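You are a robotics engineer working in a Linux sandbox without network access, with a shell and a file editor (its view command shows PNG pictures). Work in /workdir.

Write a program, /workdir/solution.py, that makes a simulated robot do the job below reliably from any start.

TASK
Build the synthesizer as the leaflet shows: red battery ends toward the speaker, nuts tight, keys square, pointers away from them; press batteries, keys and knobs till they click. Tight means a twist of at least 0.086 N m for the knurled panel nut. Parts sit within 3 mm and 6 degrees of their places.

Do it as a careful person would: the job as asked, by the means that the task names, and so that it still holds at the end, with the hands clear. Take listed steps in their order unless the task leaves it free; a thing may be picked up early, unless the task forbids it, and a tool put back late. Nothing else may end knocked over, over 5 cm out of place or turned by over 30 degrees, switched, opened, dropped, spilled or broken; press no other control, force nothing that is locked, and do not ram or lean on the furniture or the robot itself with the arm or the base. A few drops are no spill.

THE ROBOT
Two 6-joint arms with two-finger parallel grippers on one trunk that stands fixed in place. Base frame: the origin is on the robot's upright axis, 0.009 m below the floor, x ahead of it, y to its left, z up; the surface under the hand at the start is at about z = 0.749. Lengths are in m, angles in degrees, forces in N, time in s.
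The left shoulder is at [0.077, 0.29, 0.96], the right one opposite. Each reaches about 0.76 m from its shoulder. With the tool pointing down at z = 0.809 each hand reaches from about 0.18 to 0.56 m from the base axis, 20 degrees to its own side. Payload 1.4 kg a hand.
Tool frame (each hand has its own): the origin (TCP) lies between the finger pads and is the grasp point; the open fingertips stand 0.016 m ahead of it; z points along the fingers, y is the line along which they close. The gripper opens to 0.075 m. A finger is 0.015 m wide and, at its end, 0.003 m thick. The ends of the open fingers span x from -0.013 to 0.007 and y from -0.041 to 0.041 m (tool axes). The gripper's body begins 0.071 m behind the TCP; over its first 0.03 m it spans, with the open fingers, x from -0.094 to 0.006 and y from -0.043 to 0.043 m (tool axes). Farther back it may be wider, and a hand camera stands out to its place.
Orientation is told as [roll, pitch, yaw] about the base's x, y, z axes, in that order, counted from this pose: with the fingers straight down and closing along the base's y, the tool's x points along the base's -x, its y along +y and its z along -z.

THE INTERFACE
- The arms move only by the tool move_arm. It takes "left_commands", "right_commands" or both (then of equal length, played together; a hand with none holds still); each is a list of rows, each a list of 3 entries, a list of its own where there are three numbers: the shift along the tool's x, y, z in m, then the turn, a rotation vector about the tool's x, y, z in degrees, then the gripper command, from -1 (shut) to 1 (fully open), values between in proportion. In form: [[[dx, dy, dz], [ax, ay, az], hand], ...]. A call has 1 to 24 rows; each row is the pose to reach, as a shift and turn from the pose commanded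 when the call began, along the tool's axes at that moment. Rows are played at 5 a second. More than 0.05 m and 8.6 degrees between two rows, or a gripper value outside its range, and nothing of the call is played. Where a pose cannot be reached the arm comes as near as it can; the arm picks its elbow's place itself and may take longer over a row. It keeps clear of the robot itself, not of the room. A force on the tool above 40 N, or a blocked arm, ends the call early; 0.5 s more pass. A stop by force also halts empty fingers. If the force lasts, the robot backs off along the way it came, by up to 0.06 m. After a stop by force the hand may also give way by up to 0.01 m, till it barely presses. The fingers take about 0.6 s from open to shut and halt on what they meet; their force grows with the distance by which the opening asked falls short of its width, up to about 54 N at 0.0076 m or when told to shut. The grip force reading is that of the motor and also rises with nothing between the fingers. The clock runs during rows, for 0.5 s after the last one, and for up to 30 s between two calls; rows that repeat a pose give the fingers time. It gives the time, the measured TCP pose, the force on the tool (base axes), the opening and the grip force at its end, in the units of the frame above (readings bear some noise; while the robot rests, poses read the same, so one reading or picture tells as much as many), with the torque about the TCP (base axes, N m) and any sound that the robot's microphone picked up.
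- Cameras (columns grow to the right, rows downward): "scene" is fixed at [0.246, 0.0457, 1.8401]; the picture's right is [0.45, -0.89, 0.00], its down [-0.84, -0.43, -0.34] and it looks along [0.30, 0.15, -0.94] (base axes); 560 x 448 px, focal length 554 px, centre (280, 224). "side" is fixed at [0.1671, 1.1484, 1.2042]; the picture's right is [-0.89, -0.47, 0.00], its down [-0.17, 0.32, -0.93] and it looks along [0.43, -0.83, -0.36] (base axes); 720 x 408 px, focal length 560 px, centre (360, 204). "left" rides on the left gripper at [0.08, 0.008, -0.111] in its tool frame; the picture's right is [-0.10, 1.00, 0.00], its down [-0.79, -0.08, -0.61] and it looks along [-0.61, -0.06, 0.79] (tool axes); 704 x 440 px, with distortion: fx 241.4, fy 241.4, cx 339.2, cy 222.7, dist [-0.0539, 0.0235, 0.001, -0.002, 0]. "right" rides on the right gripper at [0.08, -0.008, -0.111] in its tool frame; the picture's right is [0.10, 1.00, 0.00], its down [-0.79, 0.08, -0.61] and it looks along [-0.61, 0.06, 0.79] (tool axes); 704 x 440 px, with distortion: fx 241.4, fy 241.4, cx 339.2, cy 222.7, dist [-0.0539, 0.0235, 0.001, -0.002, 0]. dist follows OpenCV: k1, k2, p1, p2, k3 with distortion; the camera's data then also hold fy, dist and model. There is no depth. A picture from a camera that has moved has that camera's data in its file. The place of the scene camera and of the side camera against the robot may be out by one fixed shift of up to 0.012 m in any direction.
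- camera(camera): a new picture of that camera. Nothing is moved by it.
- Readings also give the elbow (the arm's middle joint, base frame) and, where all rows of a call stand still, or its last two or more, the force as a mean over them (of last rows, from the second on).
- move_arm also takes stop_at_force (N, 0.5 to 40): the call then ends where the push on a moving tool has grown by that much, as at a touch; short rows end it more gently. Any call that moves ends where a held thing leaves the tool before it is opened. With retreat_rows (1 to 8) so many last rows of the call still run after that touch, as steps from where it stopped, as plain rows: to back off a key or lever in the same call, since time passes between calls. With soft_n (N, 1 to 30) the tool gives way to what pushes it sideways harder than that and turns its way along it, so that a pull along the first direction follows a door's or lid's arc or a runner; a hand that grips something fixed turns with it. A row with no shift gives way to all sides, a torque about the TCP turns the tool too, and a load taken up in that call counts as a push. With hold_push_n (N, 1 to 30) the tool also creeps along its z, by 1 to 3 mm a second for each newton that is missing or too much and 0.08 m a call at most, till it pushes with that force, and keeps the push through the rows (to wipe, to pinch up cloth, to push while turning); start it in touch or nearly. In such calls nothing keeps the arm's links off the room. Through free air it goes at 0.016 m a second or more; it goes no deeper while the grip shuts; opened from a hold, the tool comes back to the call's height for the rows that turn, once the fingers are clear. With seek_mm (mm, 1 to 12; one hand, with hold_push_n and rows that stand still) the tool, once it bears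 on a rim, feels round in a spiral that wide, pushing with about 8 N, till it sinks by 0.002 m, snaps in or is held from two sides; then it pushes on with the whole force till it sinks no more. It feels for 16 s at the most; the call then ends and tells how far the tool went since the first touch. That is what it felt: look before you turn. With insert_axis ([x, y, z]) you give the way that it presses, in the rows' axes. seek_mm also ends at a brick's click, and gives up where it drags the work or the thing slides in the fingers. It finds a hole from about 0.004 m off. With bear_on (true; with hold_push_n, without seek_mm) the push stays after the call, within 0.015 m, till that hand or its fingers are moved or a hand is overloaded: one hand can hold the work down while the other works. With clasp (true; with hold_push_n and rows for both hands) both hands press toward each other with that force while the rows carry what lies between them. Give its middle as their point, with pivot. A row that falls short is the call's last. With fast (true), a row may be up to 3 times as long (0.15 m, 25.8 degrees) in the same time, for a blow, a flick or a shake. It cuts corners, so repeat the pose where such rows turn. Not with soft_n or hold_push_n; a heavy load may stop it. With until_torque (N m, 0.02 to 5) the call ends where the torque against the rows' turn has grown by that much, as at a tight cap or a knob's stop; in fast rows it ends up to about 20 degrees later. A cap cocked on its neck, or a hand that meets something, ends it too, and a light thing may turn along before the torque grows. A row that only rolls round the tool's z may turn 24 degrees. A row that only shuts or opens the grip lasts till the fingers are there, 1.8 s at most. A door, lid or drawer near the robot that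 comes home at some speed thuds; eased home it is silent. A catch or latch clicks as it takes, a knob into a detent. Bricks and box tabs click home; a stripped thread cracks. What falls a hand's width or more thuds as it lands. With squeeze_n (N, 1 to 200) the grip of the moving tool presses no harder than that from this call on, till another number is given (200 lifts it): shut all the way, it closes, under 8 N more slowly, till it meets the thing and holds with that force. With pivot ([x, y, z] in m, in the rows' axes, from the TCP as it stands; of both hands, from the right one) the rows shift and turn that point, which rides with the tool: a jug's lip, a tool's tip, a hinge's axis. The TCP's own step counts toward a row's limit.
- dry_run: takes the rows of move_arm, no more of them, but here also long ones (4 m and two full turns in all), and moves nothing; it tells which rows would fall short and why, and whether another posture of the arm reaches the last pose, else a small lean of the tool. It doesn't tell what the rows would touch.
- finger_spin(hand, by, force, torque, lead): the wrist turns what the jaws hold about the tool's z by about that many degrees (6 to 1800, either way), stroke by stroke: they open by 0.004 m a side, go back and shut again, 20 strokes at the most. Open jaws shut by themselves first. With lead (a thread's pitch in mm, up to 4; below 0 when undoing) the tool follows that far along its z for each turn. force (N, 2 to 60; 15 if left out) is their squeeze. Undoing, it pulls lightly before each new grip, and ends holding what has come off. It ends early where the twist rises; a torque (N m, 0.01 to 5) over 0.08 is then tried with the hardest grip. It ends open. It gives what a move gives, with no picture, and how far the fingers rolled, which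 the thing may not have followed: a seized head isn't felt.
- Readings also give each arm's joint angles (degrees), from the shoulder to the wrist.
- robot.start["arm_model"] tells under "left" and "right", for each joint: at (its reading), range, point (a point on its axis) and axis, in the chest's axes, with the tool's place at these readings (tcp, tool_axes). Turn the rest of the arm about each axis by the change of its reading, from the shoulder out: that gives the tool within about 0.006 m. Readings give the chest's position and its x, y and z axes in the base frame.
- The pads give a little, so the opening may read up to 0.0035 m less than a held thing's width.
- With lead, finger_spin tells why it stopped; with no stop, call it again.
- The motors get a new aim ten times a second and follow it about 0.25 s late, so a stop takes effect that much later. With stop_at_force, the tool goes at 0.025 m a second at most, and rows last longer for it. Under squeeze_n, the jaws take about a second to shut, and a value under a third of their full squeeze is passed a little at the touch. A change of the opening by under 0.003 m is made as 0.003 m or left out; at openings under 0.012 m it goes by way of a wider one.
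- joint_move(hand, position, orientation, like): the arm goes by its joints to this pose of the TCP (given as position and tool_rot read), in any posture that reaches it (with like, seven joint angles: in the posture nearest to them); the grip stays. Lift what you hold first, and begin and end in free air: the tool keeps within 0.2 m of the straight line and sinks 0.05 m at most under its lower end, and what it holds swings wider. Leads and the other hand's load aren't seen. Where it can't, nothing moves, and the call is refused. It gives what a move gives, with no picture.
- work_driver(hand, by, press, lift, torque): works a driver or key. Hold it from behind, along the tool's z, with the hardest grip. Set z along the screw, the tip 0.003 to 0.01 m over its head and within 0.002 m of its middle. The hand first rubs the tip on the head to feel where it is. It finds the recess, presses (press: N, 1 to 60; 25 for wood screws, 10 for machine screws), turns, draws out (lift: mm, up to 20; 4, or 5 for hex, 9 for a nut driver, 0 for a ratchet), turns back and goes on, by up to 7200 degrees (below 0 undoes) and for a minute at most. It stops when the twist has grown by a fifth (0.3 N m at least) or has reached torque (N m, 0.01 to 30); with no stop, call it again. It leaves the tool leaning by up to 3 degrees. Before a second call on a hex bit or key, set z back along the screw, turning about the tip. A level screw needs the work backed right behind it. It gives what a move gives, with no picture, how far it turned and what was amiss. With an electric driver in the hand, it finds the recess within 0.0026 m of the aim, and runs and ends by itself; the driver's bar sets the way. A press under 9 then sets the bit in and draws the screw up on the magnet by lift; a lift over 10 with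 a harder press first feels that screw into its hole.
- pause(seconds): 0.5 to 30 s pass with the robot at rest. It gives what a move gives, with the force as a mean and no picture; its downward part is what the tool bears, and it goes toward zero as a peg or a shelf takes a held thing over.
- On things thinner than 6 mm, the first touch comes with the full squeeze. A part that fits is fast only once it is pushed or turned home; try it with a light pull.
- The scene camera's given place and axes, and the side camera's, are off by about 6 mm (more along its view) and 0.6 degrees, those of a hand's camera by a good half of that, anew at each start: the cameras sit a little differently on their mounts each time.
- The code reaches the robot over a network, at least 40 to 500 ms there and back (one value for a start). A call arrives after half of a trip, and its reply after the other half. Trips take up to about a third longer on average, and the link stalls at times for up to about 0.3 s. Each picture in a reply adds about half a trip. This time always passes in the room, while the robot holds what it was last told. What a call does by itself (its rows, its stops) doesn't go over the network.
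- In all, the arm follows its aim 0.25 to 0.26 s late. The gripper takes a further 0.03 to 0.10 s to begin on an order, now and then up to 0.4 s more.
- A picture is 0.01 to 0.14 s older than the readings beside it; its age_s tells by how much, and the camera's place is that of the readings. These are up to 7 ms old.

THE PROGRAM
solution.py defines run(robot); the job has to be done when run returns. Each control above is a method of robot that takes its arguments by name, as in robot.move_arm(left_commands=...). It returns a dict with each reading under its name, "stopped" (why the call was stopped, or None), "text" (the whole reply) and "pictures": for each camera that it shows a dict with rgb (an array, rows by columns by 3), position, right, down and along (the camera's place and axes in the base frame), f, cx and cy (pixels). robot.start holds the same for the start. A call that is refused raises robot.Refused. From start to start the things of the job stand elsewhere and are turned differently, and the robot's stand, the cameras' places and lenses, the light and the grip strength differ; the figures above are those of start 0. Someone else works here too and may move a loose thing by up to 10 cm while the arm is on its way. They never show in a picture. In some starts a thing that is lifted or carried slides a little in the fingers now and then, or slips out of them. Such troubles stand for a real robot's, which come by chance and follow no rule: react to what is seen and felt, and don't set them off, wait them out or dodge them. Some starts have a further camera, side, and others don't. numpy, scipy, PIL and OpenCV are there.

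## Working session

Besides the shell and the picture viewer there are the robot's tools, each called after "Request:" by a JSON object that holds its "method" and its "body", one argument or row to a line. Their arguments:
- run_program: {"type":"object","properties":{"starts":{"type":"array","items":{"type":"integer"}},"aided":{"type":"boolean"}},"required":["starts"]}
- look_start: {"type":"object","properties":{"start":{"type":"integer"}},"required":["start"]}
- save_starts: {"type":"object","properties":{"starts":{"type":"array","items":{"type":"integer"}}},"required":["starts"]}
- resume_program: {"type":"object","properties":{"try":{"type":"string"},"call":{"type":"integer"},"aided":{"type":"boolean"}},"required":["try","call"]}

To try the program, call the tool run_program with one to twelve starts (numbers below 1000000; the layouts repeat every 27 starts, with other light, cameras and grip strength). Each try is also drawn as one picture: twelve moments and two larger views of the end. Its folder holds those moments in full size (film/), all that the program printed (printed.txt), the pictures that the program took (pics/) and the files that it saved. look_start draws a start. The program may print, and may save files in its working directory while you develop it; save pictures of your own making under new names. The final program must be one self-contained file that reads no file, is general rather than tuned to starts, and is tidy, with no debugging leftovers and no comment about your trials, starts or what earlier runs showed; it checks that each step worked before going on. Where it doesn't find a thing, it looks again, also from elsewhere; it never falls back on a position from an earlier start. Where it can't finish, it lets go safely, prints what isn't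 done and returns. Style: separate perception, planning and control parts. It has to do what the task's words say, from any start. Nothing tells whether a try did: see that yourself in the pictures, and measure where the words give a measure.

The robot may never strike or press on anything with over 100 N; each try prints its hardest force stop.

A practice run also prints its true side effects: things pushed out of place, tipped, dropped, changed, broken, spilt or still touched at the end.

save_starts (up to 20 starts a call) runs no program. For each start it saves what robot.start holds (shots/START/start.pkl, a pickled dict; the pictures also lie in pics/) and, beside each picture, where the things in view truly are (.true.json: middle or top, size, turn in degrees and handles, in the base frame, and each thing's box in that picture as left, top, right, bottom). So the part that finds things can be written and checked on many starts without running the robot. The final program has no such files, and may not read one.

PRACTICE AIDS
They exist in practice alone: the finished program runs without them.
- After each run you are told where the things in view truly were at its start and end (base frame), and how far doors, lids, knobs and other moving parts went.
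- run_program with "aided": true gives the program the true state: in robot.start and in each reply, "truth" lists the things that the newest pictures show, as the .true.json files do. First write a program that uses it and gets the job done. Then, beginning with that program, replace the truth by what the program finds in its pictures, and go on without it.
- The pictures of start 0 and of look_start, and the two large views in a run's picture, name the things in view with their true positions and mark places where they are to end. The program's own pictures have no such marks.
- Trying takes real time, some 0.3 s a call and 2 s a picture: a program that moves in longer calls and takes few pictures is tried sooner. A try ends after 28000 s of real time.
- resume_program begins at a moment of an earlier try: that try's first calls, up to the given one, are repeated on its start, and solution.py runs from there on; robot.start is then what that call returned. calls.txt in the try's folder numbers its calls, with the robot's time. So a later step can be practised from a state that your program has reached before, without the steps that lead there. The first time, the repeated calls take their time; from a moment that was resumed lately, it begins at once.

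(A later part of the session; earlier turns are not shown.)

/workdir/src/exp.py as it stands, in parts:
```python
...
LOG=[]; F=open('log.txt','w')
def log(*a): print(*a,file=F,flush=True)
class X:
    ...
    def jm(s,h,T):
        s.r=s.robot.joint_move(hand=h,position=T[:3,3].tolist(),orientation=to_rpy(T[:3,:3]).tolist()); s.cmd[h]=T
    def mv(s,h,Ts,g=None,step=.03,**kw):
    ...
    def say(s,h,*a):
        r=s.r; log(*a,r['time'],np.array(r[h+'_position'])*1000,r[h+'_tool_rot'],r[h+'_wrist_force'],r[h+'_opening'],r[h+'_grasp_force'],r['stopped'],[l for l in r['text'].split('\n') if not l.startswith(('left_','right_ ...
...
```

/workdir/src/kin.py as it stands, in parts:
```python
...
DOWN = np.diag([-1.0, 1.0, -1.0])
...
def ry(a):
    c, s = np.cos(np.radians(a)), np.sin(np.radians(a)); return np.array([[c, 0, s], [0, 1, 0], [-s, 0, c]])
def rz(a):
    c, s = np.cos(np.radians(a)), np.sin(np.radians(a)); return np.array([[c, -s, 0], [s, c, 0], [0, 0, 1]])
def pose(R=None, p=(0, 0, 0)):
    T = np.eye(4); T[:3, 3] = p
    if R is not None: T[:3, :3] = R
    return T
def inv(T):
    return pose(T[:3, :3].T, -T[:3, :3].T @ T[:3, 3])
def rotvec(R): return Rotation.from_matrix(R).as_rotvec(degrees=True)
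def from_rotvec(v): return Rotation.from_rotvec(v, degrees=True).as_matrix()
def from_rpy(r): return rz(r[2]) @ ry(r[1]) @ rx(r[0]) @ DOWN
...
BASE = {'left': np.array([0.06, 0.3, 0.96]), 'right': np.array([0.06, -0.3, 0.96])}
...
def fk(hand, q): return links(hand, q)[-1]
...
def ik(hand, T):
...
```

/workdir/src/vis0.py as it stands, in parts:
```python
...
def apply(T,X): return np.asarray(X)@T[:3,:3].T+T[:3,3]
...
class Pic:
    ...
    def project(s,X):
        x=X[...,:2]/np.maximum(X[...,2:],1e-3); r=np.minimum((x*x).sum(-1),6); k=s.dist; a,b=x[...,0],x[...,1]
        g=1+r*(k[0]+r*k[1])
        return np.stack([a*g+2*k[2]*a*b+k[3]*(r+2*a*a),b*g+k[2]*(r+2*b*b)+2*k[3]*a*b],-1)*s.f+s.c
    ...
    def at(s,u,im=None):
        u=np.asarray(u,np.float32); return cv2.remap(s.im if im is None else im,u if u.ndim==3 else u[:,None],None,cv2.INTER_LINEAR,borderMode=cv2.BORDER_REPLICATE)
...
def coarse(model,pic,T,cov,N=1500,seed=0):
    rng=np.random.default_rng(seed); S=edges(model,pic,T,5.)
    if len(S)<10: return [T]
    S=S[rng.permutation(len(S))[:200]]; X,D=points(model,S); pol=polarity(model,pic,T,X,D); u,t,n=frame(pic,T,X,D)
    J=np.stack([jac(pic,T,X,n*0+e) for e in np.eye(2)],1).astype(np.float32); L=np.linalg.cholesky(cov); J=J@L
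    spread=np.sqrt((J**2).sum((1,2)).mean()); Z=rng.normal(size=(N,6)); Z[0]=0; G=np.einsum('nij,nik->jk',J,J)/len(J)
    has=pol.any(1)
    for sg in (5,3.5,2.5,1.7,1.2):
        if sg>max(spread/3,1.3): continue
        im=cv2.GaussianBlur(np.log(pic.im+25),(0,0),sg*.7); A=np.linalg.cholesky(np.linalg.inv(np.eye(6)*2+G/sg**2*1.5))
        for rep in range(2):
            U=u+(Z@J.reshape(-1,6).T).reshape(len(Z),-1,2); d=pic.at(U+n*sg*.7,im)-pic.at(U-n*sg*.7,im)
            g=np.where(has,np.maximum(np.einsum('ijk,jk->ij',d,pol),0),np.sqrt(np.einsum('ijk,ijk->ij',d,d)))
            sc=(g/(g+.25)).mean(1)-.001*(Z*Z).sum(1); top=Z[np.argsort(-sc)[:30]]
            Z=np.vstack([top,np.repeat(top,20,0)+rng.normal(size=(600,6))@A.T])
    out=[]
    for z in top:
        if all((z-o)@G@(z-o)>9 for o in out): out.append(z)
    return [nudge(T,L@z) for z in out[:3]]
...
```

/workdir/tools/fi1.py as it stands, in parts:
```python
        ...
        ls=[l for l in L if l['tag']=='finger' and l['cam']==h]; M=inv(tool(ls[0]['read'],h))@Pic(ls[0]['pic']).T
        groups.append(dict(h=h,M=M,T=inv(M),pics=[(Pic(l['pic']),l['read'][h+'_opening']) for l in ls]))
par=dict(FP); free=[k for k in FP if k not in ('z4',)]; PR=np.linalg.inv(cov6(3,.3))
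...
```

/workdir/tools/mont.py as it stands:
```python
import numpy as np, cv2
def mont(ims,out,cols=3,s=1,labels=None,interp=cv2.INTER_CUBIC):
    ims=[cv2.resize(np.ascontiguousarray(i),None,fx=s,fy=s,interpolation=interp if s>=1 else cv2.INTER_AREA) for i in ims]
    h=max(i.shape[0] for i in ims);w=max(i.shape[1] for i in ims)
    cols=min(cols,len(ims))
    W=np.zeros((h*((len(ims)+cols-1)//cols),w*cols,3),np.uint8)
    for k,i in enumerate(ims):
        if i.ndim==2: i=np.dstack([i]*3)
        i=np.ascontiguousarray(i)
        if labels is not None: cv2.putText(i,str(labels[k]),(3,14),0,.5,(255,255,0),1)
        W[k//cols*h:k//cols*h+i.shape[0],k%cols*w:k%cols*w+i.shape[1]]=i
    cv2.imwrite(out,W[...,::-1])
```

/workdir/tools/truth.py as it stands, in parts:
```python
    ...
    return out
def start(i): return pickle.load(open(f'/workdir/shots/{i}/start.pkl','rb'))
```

View /workdir/v/a.png

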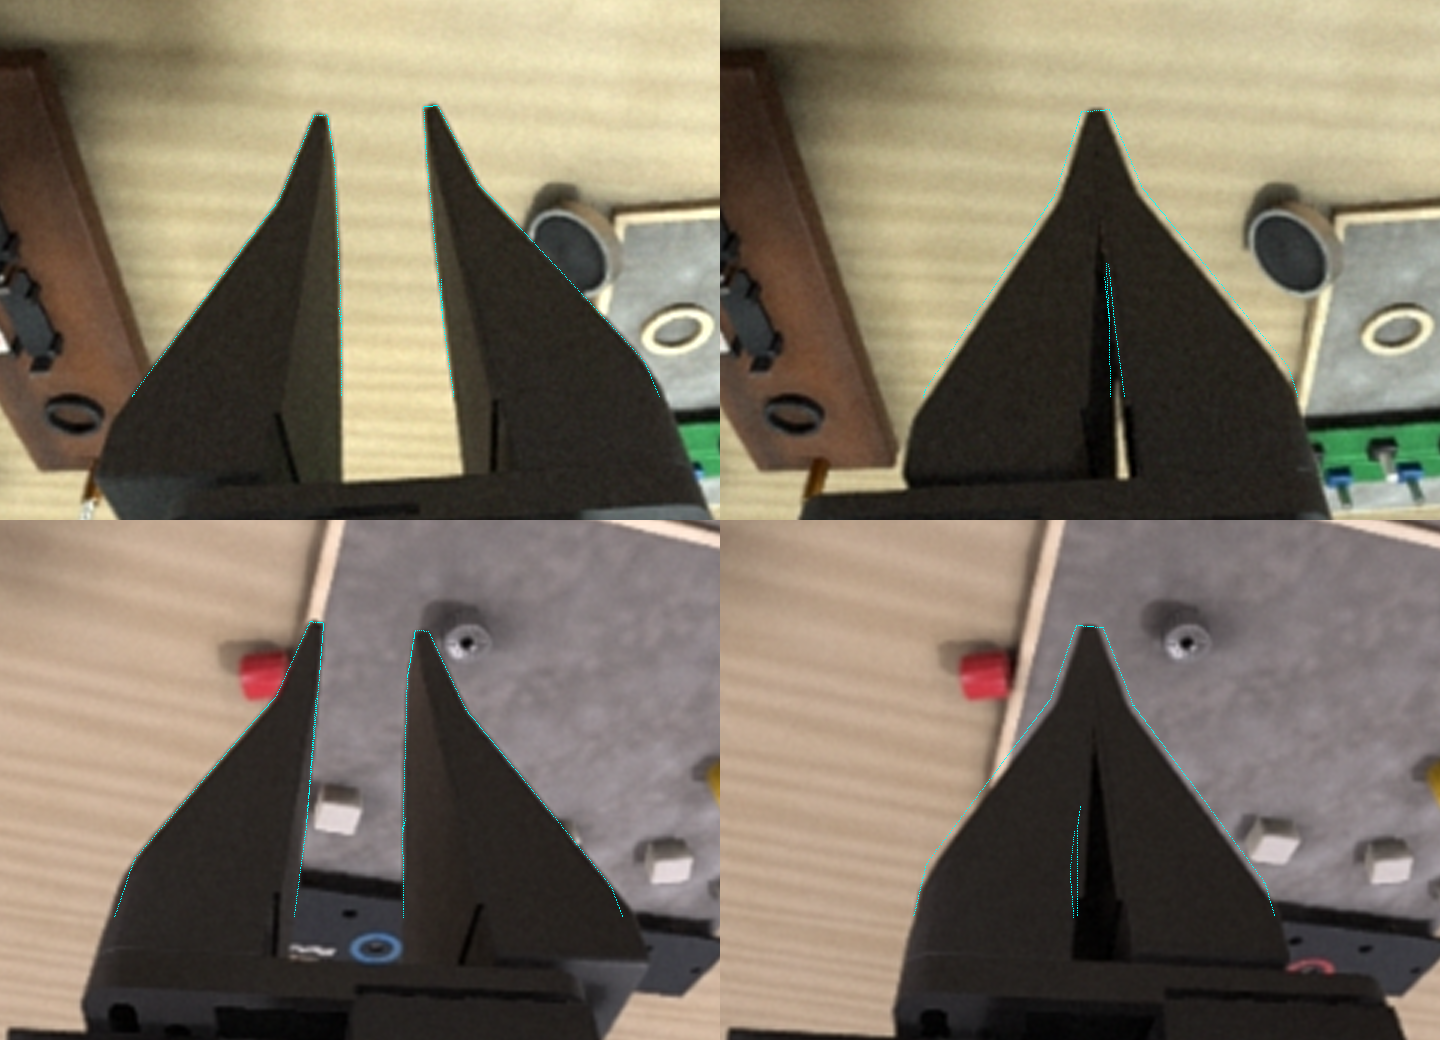

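```bash
cd /workdir && cat src/kin.py src/exp.py > solution.py && cat >> solution.py <<'E'
def polar(h,az,r,z,tilt=0,yaw=0): return pose(rz(az+yaw)@ry(-tilt)@DOWN,[*(BASE[h]+rz(az)@[r,0,0])[:2],z])
def run(robot):
    x=X(robot)
    def go(h,T):
        a=ik(h,x.cmd[h]); b=ik(h,T); n=int(np.ceil(abs(b-a).max()/12))
        x.mv(h,[fk(h,a+(b-a)*k/n) for k in range(1,n+1)]+[T],step=.048)
    def cam(h,tag):
        x.cam(h,tag); LOG[-1]['cmd']=dict(x.cmd)
    x.jm('right',polar('right',-50,.25,.93)); x.jm('left',polar('left',50,.26,.885))
    x.cam('scene','scene')
    for h,V in (('left',[(50,.26,0),(45,.46,10),(22,.54,28),(15,.46,10),(0,.26,0),(-15,.46,10),(-42,.46,10),(-50,.26,0)]),('right',[(-10,.26,0),(-5,.46,10),(20,.54,28),(20,.46,10),(42,.46,10),(45,.26,0)])):
        for az,r,t in V:
            go(h,polar(h,az,r,.885,t)); x.say(h,az,r); cam(h,'survey')
        if h=='left': x.jm(h,polar(h,40,.25,.93))
    if not os.getcwd().endswith(('start28','start33')): return
    for yaw in (0,90,45):
        x.jm('right',pose(rz(yaw)@DOWN,(.33,-.1,.87)))
        for T in (pose(rz(-90)@ry(-50)@DOWN,(.31,.09,.95)),pose(rz(-90)@ry(-45)@DOWN,(.31,.09,1.0))):
            try: x.jm('left',T)
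            except robot.Refused as e: log(e); continue
            x.r=robot.pause(seconds=.5); cam('left','hand')
    x.jm('left',polar('left',40,.25,.93))
    for r in (.24,.2,.17,.14):
        for az,yaw in ((0,0),(40,0),(60,0),(0,90)):
            E=inv(x.cmd['right'])@polar('right',az,r,.78,0,yaw); log(r,az,yaw,robot.dry_run(right_commands=[[E[:3,3].tolist(),rotvec(E[:3,:3]).tolist(),1]])['text'][:150])
_run=run
def run(robot):
    try: _run(robot)
    finally: pickle.dump(LOG,open('log.pkl','wb')); pickle.dump(robot.start,open('start.pkl','wb'))
E
```

```text
(no output)
```

Request:
{"method": "run_program", "body": {
  "starts": [28,33,36,39,49,53],
  "aided": true
}}

```text
start 28: the program ran to its end; ended at 85 s after 70 calls; force stops 0; side effects: none; picture: runs/008_start28/film.png
truly, at the start (base frame, m): synthesizer plinth middle [0.47, 0.173, 0.775], turned -15.0 degrees; speaker middle [0.555, 0.404, 0.76], turned 165.0 degrees; circuit board middle [0.675, 0.399, 0.768], turned -111.0 degrees; front panel middle [0.574, -0.118, 0.762], turned -101.0 degrees; battery middle [0.544, 0.566, 0.757], turned 64.0 degrees; battery middle [0.457, 0.389, 0.757], turned -177.0 degrees; knurled panel nut middle [0.35, -0.159, 0.757], turned -2.0 degrees; knurled panel nut middle [0.336, -0.047, 0.75], turned 86.0 degrees; key cap middle [0.522, -0.093, 0.757], turned 119.0 degrees; key cap middle [0.402, 0.059, 0.752], turned 64.0 degrees; key cap middle [0.528, -0.043, 0.757], turned 105.0 degrees; key cap middle [0.486, -0.152, 0.757], turned -101.0 degrees; key cap middle [0.476, -0.201, 0.757], turned -101.0 degrees; red knob middle [0.503, 0.049, 0.751], turned 175.0 degrees; yellow knob middle [0.269, -0.11, 0.75], turned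 -107.0 degrees; green knob middle [0.468, -0.06, 0.758], turned -65.0 degrees
truly, at the end (base frame, m): synthesizer plinth middle [0.47, 0.173, 0.775], turned -15.0 degrees; speaker middle [0.555, 0.404, 0.76], turned 165.0 degrees; circuit board middle [0.675, 0.399, 0.768], turned -111.0 degrees; front panel middle [0.574, -0.118, 0.762], turned -101.0 degrees; battery middle [0.544, 0.566, 0.757], turned 64.0 degrees; battery middle [0.457, 0.389, 0.757], turned -177.0 degrees; knurled panel nut middle [0.35, -0.159, 0.757], turned -2.0 degrees; knurled panel nut middle [0.336, -0.047, 0.75], turned 86.0 degrees; key cap middle [0.522, -0.093, 0.757], turned 119.0 degrees; key cap middle [0.402, 0.059, 0.752], turned 64.0 degrees; key cap middle [0.528, -0.043, 0.757], turned 105.0 degrees; key cap middle [0.486, -0.152, 0.757], turned -101.0 degrees; key cap middle [0.476, -0.201, 0.757], turned -101.0 degrees; red knob middle [0.503, 0.049, 0.751], turned 175.0 degrees; yellow knob middle [0.269, -0.11, 0.75], turned -107.0 degrees; green knob middle [0.468, -0.06, 0.758], turned -65.0 degrees

start 33: the program ran to its end; ended at 57 s after 70 calls; force stops 0; side effects: none; picture: runs/008_start33/film.png
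truly, at the start (base frame, m): synthesizer plinth middle [0.48, 0.292, 0.768], turned 66.0 degrees; speaker middle [0.262, 0.473, 0.745], turned -27.0 degrees; circuit board middle [0.543, 0.682, 0.763], turned -84.0 degrees; front panel middle [0.659, 0.027, 0.755], turned -83.0 degrees; battery middle [0.301, 0.526, 0.742], turned -37.0 degrees; battery middle [0.463, 0.485, 0.75], turned 132.0 degrees; knurled panel nut middle [0.407, 0.059, 0.743], turned 96.0 degrees; knurled panel nut middle [0.498, -0.043, 0.75], turned -179.0 degrees; key cap middle [0.567, 0.116, 0.75], turned -83.0 degrees; key cap middle [0.573, 0.066, 0.75], turned -83.0 degrees; key cap middle [0.579, 0.017, 0.75], turned -83.0 degrees; key cap middle [0.586, -0.033, 0.75], turned -83.0 degrees; key cap middle [0.592, -0.082, 0.75], turned -83.0 degrees; red knob middle [0.366, -0.073, 0.743], turned -134.0 degrees; yellow knob middle [0.534, -0.108, 0.751], turned 41.0 degrees; green knob middle [0.506, 0.044, 0.751], turned 147.0 degrees
truly, at the end (base frame, m): synthesizer plinth middle [0.48, 0.292, 0.768], turned 66.0 degrees; speaker middle [0.262, 0.473, 0.745], turned -27.0 degrees; circuit board middle [0.543, 0.682, 0.763], turned -84.0 degrees; front panel middle [0.659, 0.027, 0.755], turned -83.0 degrees; battery middle [0.301, 0.526, 0.742], turned -37.0 degrees; battery middle [0.463, 0.485, 0.75], turned 132.0 degrees; knurled panel nut middle [0.407, 0.059, 0.743], turned 96.0 degrees; knurled panel nut middle [0.498, -0.043, 0.75], turned -179.0 degrees; key cap middle [0.567, 0.116, 0.75], turned -83.0 degrees; key cap middle [0.573, 0.066, 0.75], turned -83.0 degrees; key cap middle [0.579, 0.017, 0.75], turned -83.0 degrees; key cap middle [0.586, -0.033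, 0.75], turned -83.0 degrees; key cap middle [0.592, -0.082, 0.75], turned -83.0 degrees; red knob middle [0.366, -0.073, 0.743], turned -134.0 degrees; yellow knob middle [0.534, -0.108, 0.751], turned 41.0 degrees; green knob middle [0.506, 0.044, 0.751], turned 147.0 degrees

start 36: the program ran to its end; ended at 44 s after 32 calls; force stops 0; side effects: none; picture: runs/008_start36/film.png
truly, at the start (base frame, m): synthesizer plinth middle [0.383, 0.135, 0.769], turned 154.0 degrees; speaker middle [0.401, 0.417, 0.746], turned 10.0 degrees; circuit board middle [0.662, 0.419, 0.761], turned -112.0 degrees; front panel middle [0.634, -0.188, 0.755], turned -93.0 degrees; battery middle [0.382, 0.301, 0.743], turned 140.0 degrees; battery middle [0.436, 0.51, 0.751], turned 13.0 degrees; knurled panel nut middle [0.527, -0.109, 0.75], turned 116.0 degrees; knurled panel nut middle [0.34, -0.147, 0.742], turned -1.0 degrees; key cap middle [0.395, -0.033, 0.742], turned 46.0 degrees; key cap middle [0.466, -0.036, 0.742], turned -159.0 degrees; key cap middle [0.554, -0.162, 0.75], turned 70.0 degrees; key cap middle [0.568, -0.059, 0.75], turned -17.0 degrees; key cap middle [0.539, -0.329, 0.745], turned -19.0 degrees; red knob middle [0.321, -0.045, 0.744], turned 80.0 degrees; yellow knob middle [0.453, -0.274, 0.752], turned 151.0 degrees; green knob middle [0.499, -0.325, 0.744], turned -80.0 degrees
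truly, at the end (base frame, m): synthesizer plinth middle [0.383, 0.135, 0.769], turned 154.0 degrees; speaker middle [0.401, 0.417, 0.746], turned 10.0 degrees; circuit board middle [0.662, 0.419, 0.761], turned -112.0 degrees; front panel middle [0.634, -0.188, 0.755], turned -93.0 degrees; battery middle [0.382, 0.301, 0.743], turned 140.0 degrees; battery middle [0.436, 0.51, 0.751], turned 13.0 degrees; knurled panel nut middle [0.527, -0.109, 0.75], turned 116.0 degrees; knurled panel nut middle [0.34, -0.147, 0.742], turned -1.0 degrees; key cap middle [0.395, -0.033, 0.742], turned 46.0 degrees; key cap middle [0.466, -0.036, 0.742], turned -159.0 degrees; key cap middle [0.554, -0.162, 0.75], turned 70.0 degrees; key cap middle [0.568, -0.059, 0.75], turned -17.0 degrees; key cap middle [0.539, -0.329, 0.745], turned -19.0 degrees; red knob middle [0.321, -0.045, 0.744], turned 80.0 degrees; yellow knob middle [0.453, -0.274, 0.752], turned 151.0 degrees; green knob middle [0.499, -0.325, 0.744], turned -80.0 degrees

start 39: the program ran to its end; ended at 33 s after 32 calls; force stops 0; side effects: none; picture: runs/008_start39/film.png
truly, at the start (base frame, m): synthesizer plinth middle [0.431, 0.119, 0.782], turned -179.0 degrees; speaker middle [0.346, 0.389, 0.759], turned -86.0 degrees; circuit board middle [0.629, 0.314, 0.779], turned -104.0 degrees; front panel middle [0.529, -0.258, 0.768], turned -105.0 degrees; battery middle [0.552, 0.328, 0.764], turned -131.0 degrees; battery middle [0.406, 0.307, 0.756], turned 78.0 degrees; knurled panel nut middle [0.221, -0.246, 0.755], turned 179.0 degrees; knurled panel nut middle [0.372, -0.201, 0.763], turned 75.0 degrees; key cap middle [0.504, -0.138, 0.763], turned -68.0 degrees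; key cap middle [0.465, -0.19, 0.763], turned -105.0 degrees; key cap middle [0.452, -0.238, 0.763], turned -105.0 degrees; key cap middle [0.439, -0.286, 0.763], turned -105.0 degrees; key cap middle [0.426, -0.335, 0.763], turned -105.0 degrees; red knob middle [0.392, -0.065, 0.758], turned 160.0 degrees; yellow knob middle [0.295, -0.164, 0.758], turned -99.0 degrees; green knob middle [0.417, -0.177, 0.765], turned -69.0 degrees
truly, at the end (base frame, m): synthesizer plinth middle [0.431, 0.119, 0.782], turned -179.0 degrees; speaker middle [0.346, 0.389, 0.759], turned -86.0 degrees; circuit board middle [0.629, 0.314, 0.779], turned -104.0 degrees; front panel middle [0.529, -0.258, 0.768], turned -105.0 degrees; battery middle [0.552, 0.328, 0.764], turned -131.0 degrees; battery middle [0.406, 0.307, 0.756], turned 78.0 degrees; knurled panel nut middle [0.221, -0.246, 0.755], turned 179.0 degrees; knurled panel nut middle [0.372, -0.201, 0.763], turned 75.0 degrees; key cap middle [0.504, -0.138, 0.763], turned -68.0 degrees; key cap middle [0.465, -0.19, 0.763], turned -105.0 degrees; key cap middle [0.452, -0.238, 0.763], turned -105.0 degrees; key cap middle [0.439, -0.286, 0.763], turned -105.0 degrees; key cap middle [0.426, -0.335, 0.763], turned -105.0 degrees; red knob middle [0.392, -0.065, 0.758], turned 160.0 degrees; yellow knob middle [0.295, -0.164, 0.758], turned -99.0 degrees; green knob middle [0.417, -0.177, 0.765], turned -69.0 degrees

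start 49: the program ran to its end; ended at 36 s after 32 calls; force stops 0; side effects: none; picture: runs/008_start49/film.png
truly, at the start (base frame, m): synthesizer plinth middle [0.495, 0.123, 0.764], turned -4.0 degrees; speaker middle [0.621, 0.51, 0.745], turned 134.0 degrees; circuit board middle [0.74, 0.313, 0.761], turned -117.0 degrees; front panel middle [0.65, -0.243, 0.751], turned -105.0 degrees; battery middle [0.535, 0.284, 0.746], turned -53.0 degrees; battery middle [0.694, 0.388, 0.746], turned -151.0 degrees; knurled panel nut middle [0.442, -0.315, 0.746], turned -78.0 degrees; knurled panel nut middle [0.356, -0.111, 0.738], turned 34.0 degrees; key cap middle [0.602, -0.08, 0.738], turned 157.0 degrees; key cap middle [0.619, -0.15, 0.746], turned 113.0 degrees; key cap middle [0.572, -0.222, 0.746], turned -105.0 degrees; key cap middle [0.56, -0.27, 0.746], turned -105.0 degrees; key cap middle [0.547, -0.319, 0.746], turned -105.0 degrees; red knob middle [0.418, -0.236, 0.747], turned 13.0 degrees; yellow knob middle [0.455, -0.255, 0.747], turned -67.0 degrees; green knob middle [0.438, -0.185, 0.747], turned 71.0 degrees
truly, at the end (base frame, m): synthesizer plinth middle [0.495, 0.123, 0.764], turned -4.0 degrees; speaker middle [0.621, 0.51, 0.745], turned 134.0 degrees; circuit board middle [0.74, 0.313, 0.761], turned -117.0 degrees; front panel middle [0.65, -0.243, 0.751], turned -105.0 degrees; battery middle [0.535, 0.284, 0.746], turned -53.0 degrees; battery middle [0.694, 0.388, 0.746], turned -151.0 degrees; knurled panel nut middle [0.442, -0.315, 0.746], turned -78.0 degrees; knurled panel nut middle [0.356, -0.111, 0.738], turned 34.0 degrees; key cap middle [0.602, -0.08, 0.738], turned 157.0 degrees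; key cap middle [0.619, -0.15, 0.746], turned 113.0 degrees; key cap middle [0.572, -0.222, 0.746], turned -105.0 degrees; key cap middle [0.56, -0.27, 0.746], turned -105.0 degrees; key cap middle [0.547, -0.319, 0.746], turned -105.0 degrees; red knob middle [0.418, -0.236, 0.747], turned 13.0 degrees; yellow knob middle [0.455, -0.255, 0.747], turned -67.0 degrees; green knob middle [0.438, -0.185, 0.747], turned 71.0 degrees

start 53: the program ran to its end; ended at 37 s after 32 calls; force stops 0; side effects: none; picture: runs/008_start53/film.png
truly, at the start (base frame, m): synthesizer plinth middle [0.448, 0.224, 0.783], turned -168.0 degrees; speaker middle [0.522, 0.383, 0.768], turned -2.0 degrees; circuit board middle [0.73, 0.545, 0.778], turned -92.0 degrees; front panel middle [0.625, -0.108, 0.769], turned -103.0 degrees; battery middle [0.648, 0.541, 0.765], turned 75.0 degrees; battery middle [0.492, 0.527, 0.757], turned -101.0 degrees; knurled panel nut middle [0.453, 0.066, 0.764], turned -99.0 degrees; knurled panel nut middle [0.467, -0.186, 0.764], turned -99.0 degrees; key cap middle [0.592, -0.001, 0.764], turned 6.0 degrees; key cap middle [0.559, -0.04, 0.764], turned -103.0 degrees; key cap middle [0.547, -0.089, 0.764], turned -103.0 degrees; key cap middle [0.52, -0.225, 0.76], turned -99.0 degrees; key cap middle [0.541, -0.176, 0.764], turned -114.0 degrees; red knob middle [0.466, -0.058, 0.766], turned -65.0 degrees; yellow knob middle [0.387, -0.04, 0.759], turned 84.0 degrees; green knob middle [0.387, -0.165, 0.766], turned -116.0 degrees
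truly, at the end (base frame, m): synthesizer plinth middle [0.448, 0.224, 0.783], turned -168.0 degrees; speaker middle [0.522, 0.383, 0.768], turned -2.0 degrees; circuit board middle [0.73, 0.545, 0.778], turned -92.0 degrees; front panel middle [0.625, -0.108, 0.769], turned -103.0 degrees; battery middle [0.648, 0.541, 0.765], turned 75.0 degrees; battery middle [0.492, 0.527, 0.757], turned -101.0 degrees; knurled panel nut middle [0.453, 0.066, 0.764], turned -99.0 degrees; knurled panel nut middle [0.467, -0.186, 0.764], turned -99.0 degrees; key cap middle [0.592, -0.001, 0.764], turned 6.0 degrees; key cap middle [0.559, -0.04, 0.764], turned -103.0 degrees; key cap middle [0.547, -0.089, 0.764], turned -103.0 degrees; key cap middle [0.52, -0.225, 0.76], turned -99.0 degrees; key cap middle [0.541, -0.176, 0.764], turned -114.0 degrees; red knob middle [0.466, -0.058, 0.766], turned -65.0 degrees; yellow knob middle [0.387, -0.04, 0.759], turned 84.0 degrees; green knob middle [0.387, -0.165, 0.766], turned -116.0 degrees
```

```bash
cd /workdir && cut -c1-200 runs/008_start33/log.txt | tail -18 | cut -c1-130; cat > /tmp/a.py <<'E'
import sys; sys.path[:0]=['tools','src']
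from pl0 import *
L=pickle.load(open(f'runs/008_start33/log.pkl','rb'))
ims=[]
for l in L:
    if l['tag']!='hand': continue
    p=Pic(l['pic']); T=pose(from_rpy(l['read']['right_tool_rot']),l['read']['right_position']); k=len(ims)//2
    a,z=np.meshgrid(np.arange(-130,150,.6),np.arange(-180,40,.6)); X=np.dstack([a,a*0,z] if k!=1 else [a*0-40,a,z])/1000
    im=np.ascontiguousarray(p.at(p.project(apply(inv(p.T)@T,X)),(255*(p.rgb/255.)**.6).astype(np.uint8)))
    for v in range(-120,150,20): im[::8,int((v+130)/.6)]=255; cv2.putText(im,str(v),(int((v+130)/.6),10),0,.3,(255,255,0))
    for v in range(-160,40,20): im[int((v+180)/.6),::8]=255; cv2.putText(im,str(v),(0,int((v+180)/.6)),0,.3,(255,255,0))
    ims.append(im if k<2 else l['pic']['rgb'][:366,120:587][::-1,::-1])
mont(ims,'v/m.png',3,1)
E
python3 /tmp/a.py
```

```text
42 0.46 31.7 [401.9  10.5 888.1] [0.3, -10.8, 42.2] [0.8, -0.5, 0.0] 0.0751 0.1 None []
45 0.26 33.7 [ 245.7 -114.1  882.6] [0.0, 0.3, 45.0] [0.9, 0.9, -0.6] 0.0751 0.1 None []
0.24 0 0 every row is in reach
0.24 40 0 every row is in reach
0.24 60 0 right hand would fall short: row 1 (row 1: the arm would meet the robot's body; short by 0.048 m and 4.0 degrees; no cle
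0.24 0 90 every row is in reach
0.2 0 0 every row is in reach
0.2 40 0 every row is in reach
0.2 60 0 right hand would fall short: row 1 (row 1: the arm would meet the robot's body; short by 0.068 m and 5.0 degrees; no clea
0.2 0 90 every row is in reach
0.17 0 0 every row is in reach
0.17 40 0 right hand would fall short: row 1 (row 1: the arm would meet the robot's body; short by 0.027 m and 1.0 degrees; no cle
0.17 60 0 right hand would fall short: row 1 (row 1: the arm would meet the robot's body; short by 0.08 m and 6.0 degrees; no clea
0.17 0 90 every row is in reach
0.14 0 0 every row is in reach
0.14 40 0 right hand would fall short: row 1 (row 1: the arm would meet the robot's body; short by 0.057 m and 1.0 degrees; no cle
0.14 60 0 right hand would fall short: row 1 (row 1: the arm would meet the robot's body; short by 0.099 m and 6.0 degrees; no cle
0.14 0 90 right hand would fall short: row 1 (row 1: the arm would meet the robot's body; short by 0.049 m and 9.0 degrees; no cle
```

View /workdir/v/m.png

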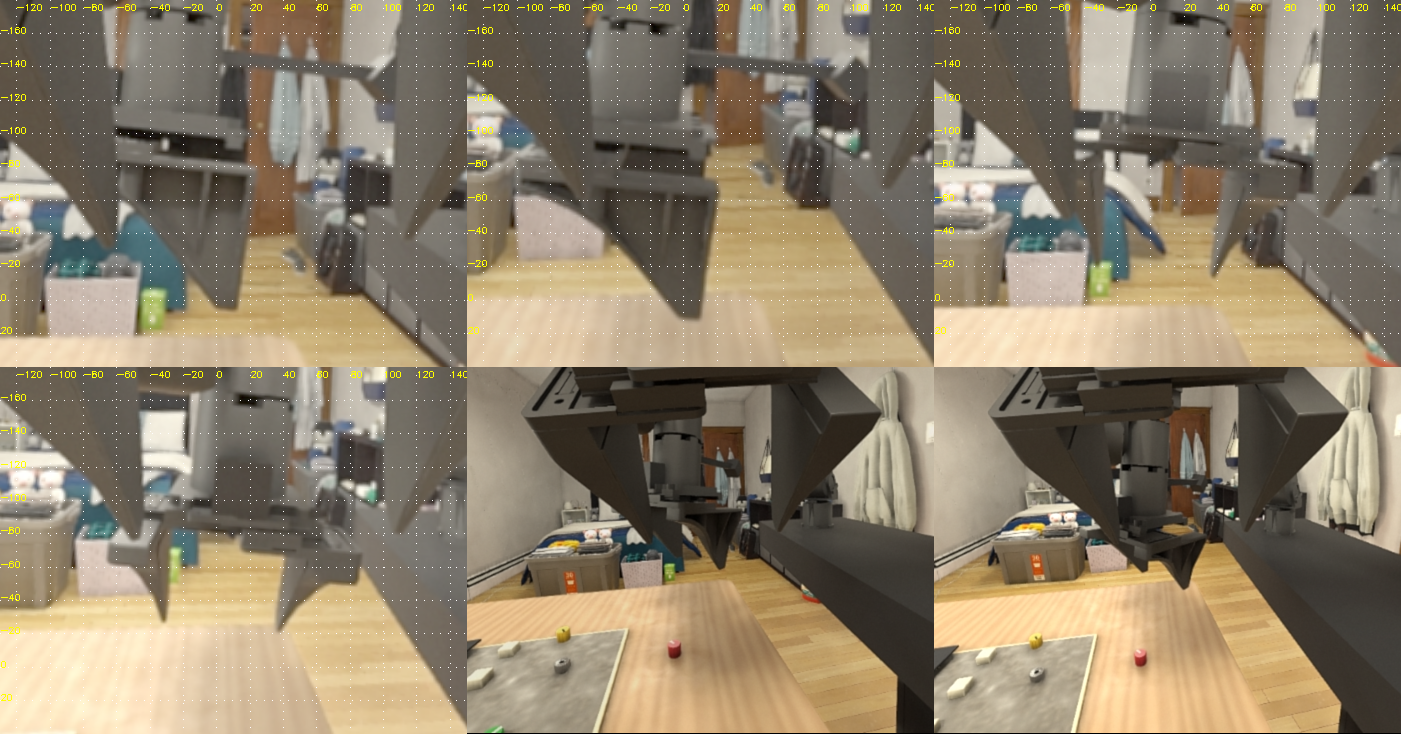

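```bash
mkdir -p /workdir/parts && cd /workdir/parts && cat > a_geometry.py <<'E'
"""Builds the synthesizer kit with two arms, guided by the hand cameras.

Parts of this file: geometry, shapes, perception, planning, control, the job.
Lengths are in mm and angles in degrees; poses are 4x4 matrices, and a twist
is a small change of pose (three mm, three radians).
"""
import itertools
from collections import namedtuple

import cv2
import numpy as np
from numpy.linalg import inv, norm
from scipy.spatial import ConvexHull
from scipy.spatial.transform import Rotation

# =============================================================================
# Geometry
# =============================================================================

X, Y, Z = range(3)
UP = np.array([0.0, 0.0, 1.0])
FINGERS_DOWN = np.diag([-1.0, 1.0, -1.0, 1.0])


def pose(rotation, position=(0, 0, 0)):
    result = np.eye(4)
    result[:3, :3], result[:3, 3] = rotation, position
    return result


def shift(x=0.0, y=0.0, z=0.0):
    """A translation; arrays give a stack of them."""
    offset = np.stack(np.broadcast_arrays(x, y, z), -1)
    result = np.tile(np.eye(4), offset.shape[:-1] + (1, 1))
    result[..., :3, 3] = offset
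    return result


def turn(axis, degrees):
    """A rotation about X, Y or Z; an array of angles gives a stack of them."""
    angle = np.radians(degrees)
    i, j = (axis + 1) % 3, (axis + 2) % 3
    result = np.tile(np.eye(4), np.shape(angle) + (1, 1))
    result[..., i, i] = result[..., j, j] = np.cos(angle)
    result[..., j, i], result[..., i, j] = np.sin(angle), -np.sin(angle)
    return result


def combine(*stacks):
    """All products of one pose from each stack."""
    result = np.eye(4)[None]
    for stack in stacks:
        result = (result[:, None] @ np.reshape(stack, (1, -1, 4, 4))).reshape(-1, 4, 4)
    return result


def carry(frame, points):
    """Points given in a frame (or in each of a stack), in that frame's parent."""
    return np.atleast_2d(points) @ np.swapaxes(frame[..., :3, :3], -1, -2) + frame[..., None, :3, 3]


def unit(vectors):
    return vectors / np.maximum(norm(vectors, axis=-1, keepdims=True), 1e-12)


def moved(frame, twist):
    return frame @ pose(Rotation.from_rotvec(twist[3:]).as_matrix(), twist[:3])


def twist_between(first, second):
    change = inv(first) @ second
    return np.r_[change[:3, 3], Rotation.from_matrix(change[:3, :3]).as_rotvec()]


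def adjoint(frame):
    """The matrix that takes a twist from a frame into its parent."""
    rotation, (x, y, z) = frame[:3, :3], frame[:3, 3]
    result = np.zeros((6, 6))
    result[:3, :3] = result[3:, 3:] = rotation
    result[:3, 3:] = np.array([[0, -z, y], [z, 0, -x], [-y, x, 0]]) @ rotation
    return result


def doubt(mm, degrees, frame=np.eye(4)):
    """Covariance of a frame's own twist, from deviations along its parent's axes."""
    axes = adjoint(pose(frame[:3, :3].T))
    return axes @ np.diag(np.r_[np.ones(3) * mm, np.radians(np.ones(3) * degrees)] ** 2) @ axes.T


def heading(vector):
    return np.degrees(np.arctan2(vector[..., Y], vector[..., X]))


def lean(frame):
    """Angle between a frame's z and its parent's."""
    return np.degrees(np.arccos(np.clip(frame[..., Z, Z], -1, 1)))


def wrapped(degrees, period=360):
    return (degrees + period / 2) % period - period / 2


def aligned(frame, own, wanted):
    """The frame turned in place, the shortest way, so that direction own becomes wanted."""
    rotation = Rotation.align_vectors([wanted], [own])[0].as_matrix()
    return pose(rotation @ frame[:3, :3], frame[:3, 3])


def levelled(frame):
    return aligned(frame, frame[:3, Z], UP)


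SHOULDERS = {"left": np.array([60.0, 300.0, 960.0]), "right": np.array([60.0, -300.0, 960.0])}
JOINT_AXES = (Z, Y, Y, Y, X, Z)
LINKS = np.array([[0, 0, 0], [20, 0, 0], [0, 0, 264], [-60, 0, 245], [0, 0, 74], [0, 0, 0], [44, 0, 166.3]])
LINK_MASSES = np.array([0, 1.5, 1.0, 0.45, 0.4, 0.7])
LINK_CENTRES = np.array([[0, 0, 0], [0, 0, 130], [-50, 0, 120], [0, 0, 60], [0, 0, 20], [0, 0, 70]])


def joint_frames(side, joints):
    """The frames of the six joints and, last, of the tool."""
    frame, frames = shift(*SHOULDERS[side]), []
    for link, axis, angle in zip(shift(*LINKS.T), JOINT_AXES + (Z,), [*joints, 0]):
        frame = frame @ link @ turn(axis, angle)
        frames.append(frame)
    return np.array(frames)


def joint_twists(frames):
    """Columns: the twist in the base frame for one radian of each joint."""
    axes = frames[range(6), :3, JOINT_AXES]
    return np.c_[np.cross(frames[:6, :3, 3], axes), axes].T


def gravity_torques(frames):
    """What the arm's own weight does to each joint, in N m."""
    weights = -9.81 * LINK_MASSES[:, None] * UP
    wrenches = np.c_[weights, np.cross(carry(frames[:6], LINK_CENTRES[:, None])[:, 0], weights)]
    return (joint_twists(frames).T * np.cumsum(wrenches[::-1], 0)[::-1]).sum(1) / 1000


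def solve_joints(side, tool):
    """Joint angles for a tool pose or a stack of them; NaN where out of reach."""
    wrist = carry(tool, -LINKS[6])[..., 0, :] - SHOULDERS[side]
    swing = heading(wrist)
    local = turn(Z, -swing) @ tool
    pitch = np.arctan2(local[..., X, Z], local[..., Z, Z]) % (2 * np.pi)
    out = norm(wrist[..., :2], axis=-1) - LINKS[1, X] - LINKS[4, Z] * np.sin(pitch)
    up = wrist[..., Z] - LINKS[4, Z] * np.cos(pitch)
    upper, fore = norm(LINKS[2]), norm(LINKS[3])
    cosine = (out ** 2 + up ** 2 - upper ** 2 - fore ** 2) / (2 * upper * fore)
    bend = np.arccos(np.where(abs(cosine) <= 1, cosine, np.nan))
    shoulder = np.arctan2(out, up) - np.arctan2(fore * np.sin(bend), upper + fore * cosine)
    elbow = bend + np.arctan2(-LINKS[3, X], LINKS[3, Z])
    sideways = -np.arcsin(np.clip(local[..., Y, Z], -1, 1))
    roll = np.arctan2(local[..., Y, X], local[..., Y, Y])
    return np.degrees(np.stack([np.radians(swing), shoulder, elbow, pitch - shoulder - elbow, sideways, roll], -1))
E
cat > b_shapes.py <<'E'
# =============================================================================
# Shapes: the kit, the trays and the gripper as sets of convex solids
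# =============================================================================

COLOURS = {
    "wood": (120, 78, 60), "black": (45, 45, 48), "white": (235, 235, 230), "red": (200, 40, 40),
    "yellow": (215, 190, 45), "green": (35, 135, 65), "blue": (35, 80, 190), "teal": (40, 160, 125),
    "slate": (60, 60, 66), "pale": (190, 190, 185), "pine": (225, 200, 160), "felt": (120, 115, 112),
    "rubber": (20, 20, 20), None: (np.nan,) * 3}


class Solid:
    """The convex hull of points. Its silhouette shows in pictures, with creases also its sharp edges."""

    def __init__(self, points, colour=None, creases=False, weight=1.0):
        self.points = np.array(points, float)
        self.colour = colour
        hull = ConvexHull(self.points)
        planes = hull.equations
        self.planes = planes[np.unique(planes.round(3) + 0.0, axis=0, return_index=True)[1]]
        pairs = np.c_[np.repeat(np.arange(len(planes)), 3), hull.neighbors.ravel()]
        corners = np.stack([np.roll(hull.simplices, k, 1) for k in (-1, -2)], -1).reshape(-1, 2)
        cosine = planes[pairs, :3].prod(1).sum(1)
        keep = (pairs[:, 0] < pairs[:, 1]) & (cosine < 0.9999) & (weight > 0)
        if np.ptp(self.points[:, Z]) < 0.4:
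            keep &= (planes[pairs, Z] > 0.99).any(1)
            creases = True
        self.edges, self.sides = self.points[corners[keep]], planes[pairs[keep]]
        self.sharp = (cosine[keep] < 0.6) & creases
        self.weights = np.full(keep.sum(), weight)

    def hit(self, eye, rays):
        """How many ray lengths from the eye each ray enters; inf where it misses."""
        slope = rays @ self.planes[:, :3].T + 1e-12
        reach = -(self.planes[:, :3] @ eye + self.planes[:, 3]) / slope
        enter = np.where(slope < 0, reach, -np.inf).max(1)
        leave = np.where(slope > 0, reach, np.inf).min(1)
        return np.where((enter > 0) & (enter < leave), enter, np.inf)


class Shape:
    def __init__(self, solids):
        self.solids = solids
        self.points, self.edges, self.sides, self.sharp, self.weights = (
            np.concatenate([getattr(solid, field) for solid in solids])
            for field in ("points", "edges", "sides", "sharp", "weights"))
        self.centres = np.array([solid.points.mean(0) for solid in solids])
        self.radii = np.array([norm(s.points - c, axis=1).max() for s, c in zip(solids, self.centres)])
        self.radius = norm(self.points, axis=1).max()

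    def cast(self, eye, rays, depth, colour):
        """Enters into depth and colour where this shape is the nearest that the rays meet."""
        towards = self.centres - eye
        near = (towards @ unit(rays).T) ** 2 > ((towards ** 2).sum(1) - self.radii ** 2)[:, None]
        for index in np.flatnonzero(near.any(1)):
            which = np.flatnonzero(near[index])
            reach = self.solids[index].hit(eye, rays[which])
            nearer = reach < depth[which]
            depth[which[nearer]] = reach[nearer]
            colour[which[nearer]] = COLOURS[self.solids[index].colour]


def block(x, y, length, width, bottom, top, colour=None, bevel=0.0, **style):
    half = np.array([length, width, top - bottom]) / 2
    corners = np.array(list(itertools.product((-1, 1), repeat=3)))
    points = np.vstack([corners * (half - bevel * (1 - axis)) for axis in np.eye(3)])
    return Solid(points + [x, y, (top + bottom) / 2], colour, **style)


def lathe(x, y, profile, colour=None, facets=20, **style):
    """An upright round solid from (radius, height) pairs."""
    circle = turn(Z, np.arange(facets) * 360 / facets)[:, :3, X] * 1.008
    return Solid(np.vstack([circle * radius + [x, y, z] for radius, z in profile]), colour, **style)


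def drum(x, y, radius, bottom, top, colour=None, **style):
    return lathe(x, y, [(radius, bottom), (radius, top)], colour, **style)


STUDS = (-118, 118)
HOLDERS = (-70, -8)
SPEAKER_RING = 68
KEY_PLACES = [(x, -14) for x in (-80, -40, 0, 40, 80)]
KNOB_PLACES = {"red": (-60, 13), "yellow": (-20, 13), "green": (20, 13), "blue": (60, 13)}
TRAY_SIZE, TRAY_HEIGHT = (272, 256), 8


def plinth_shape():
    solids = [block(0, 0, 259.7, 79.2, 0, 20, "wood", bevel=2.1, weight=0.5),
              drum(SPEAKER_RING, 0, 15.1, 20, 25.4, "black"), drum(SPEAKER_RING, 0, 12.2, 25.4, 25.45, weight=0.3)]
    for x in STUDS:
        solids += [drum(x, 0, 5.5, 20, 41, facets=6), lathe(x, 0, [(2.15, 41), (2.15, 65.5), (1.3, 66.5)])]
    for x in HOLDERS:
        solids += [block(x, -25, 55.6, 14.5, 20, 20.1, "white"), block(x - 19.2, -25, 9.4, 2.4, 20, 20.2, "black"),
                   block(x + 19.2, -25, 9.4, 2.4, 20, 20.2, "red"), block(x + 19.2, -25, 2.4, 9.4, 20, 20.2, "red"),
                   block(x, 0, 55.6, 16.8, 20, 22.8, "black")]
        solids += [block(x + along, y, 5.8, 2.7, 20, 31, "black") for along in (-17, 17) for y in (-9.1, 9.1)]
        solids += [block(x + along, 0, 2.5, 9.3, 20, 34.3) for along in (-27.6, 27.6)]
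    return Shape(solids)


def board_shape():
    solids = [block(0, 0, 251.2, 57.4, 0, 1.7, "green", weight=0.6)]
    for x in STUDS:
        solids += [drum(x, 0, 5.7, 1.7, 9, creases=True), drum(x, 0, 2.8, 9, 9.05)]
    for x, y in KEY_PLACES:
        solids += [block(x, y, 13.4, 13.4, 1.7, 8.7, "black"), lathe(x, y, [(3, 8.7), (3, 21.8), (1.5, 23.3)], "pale")]
    for x, y in KNOB_PLACES.values():
        solids += [block(x, y, 12.4, 12.4, 1.7, 8.8, "blue"), lathe(x, y, [(2.85, 8.8), (2.85, 22.8), (1.5, 24.2)])]
    return Shape(solids)


def panel_shape():
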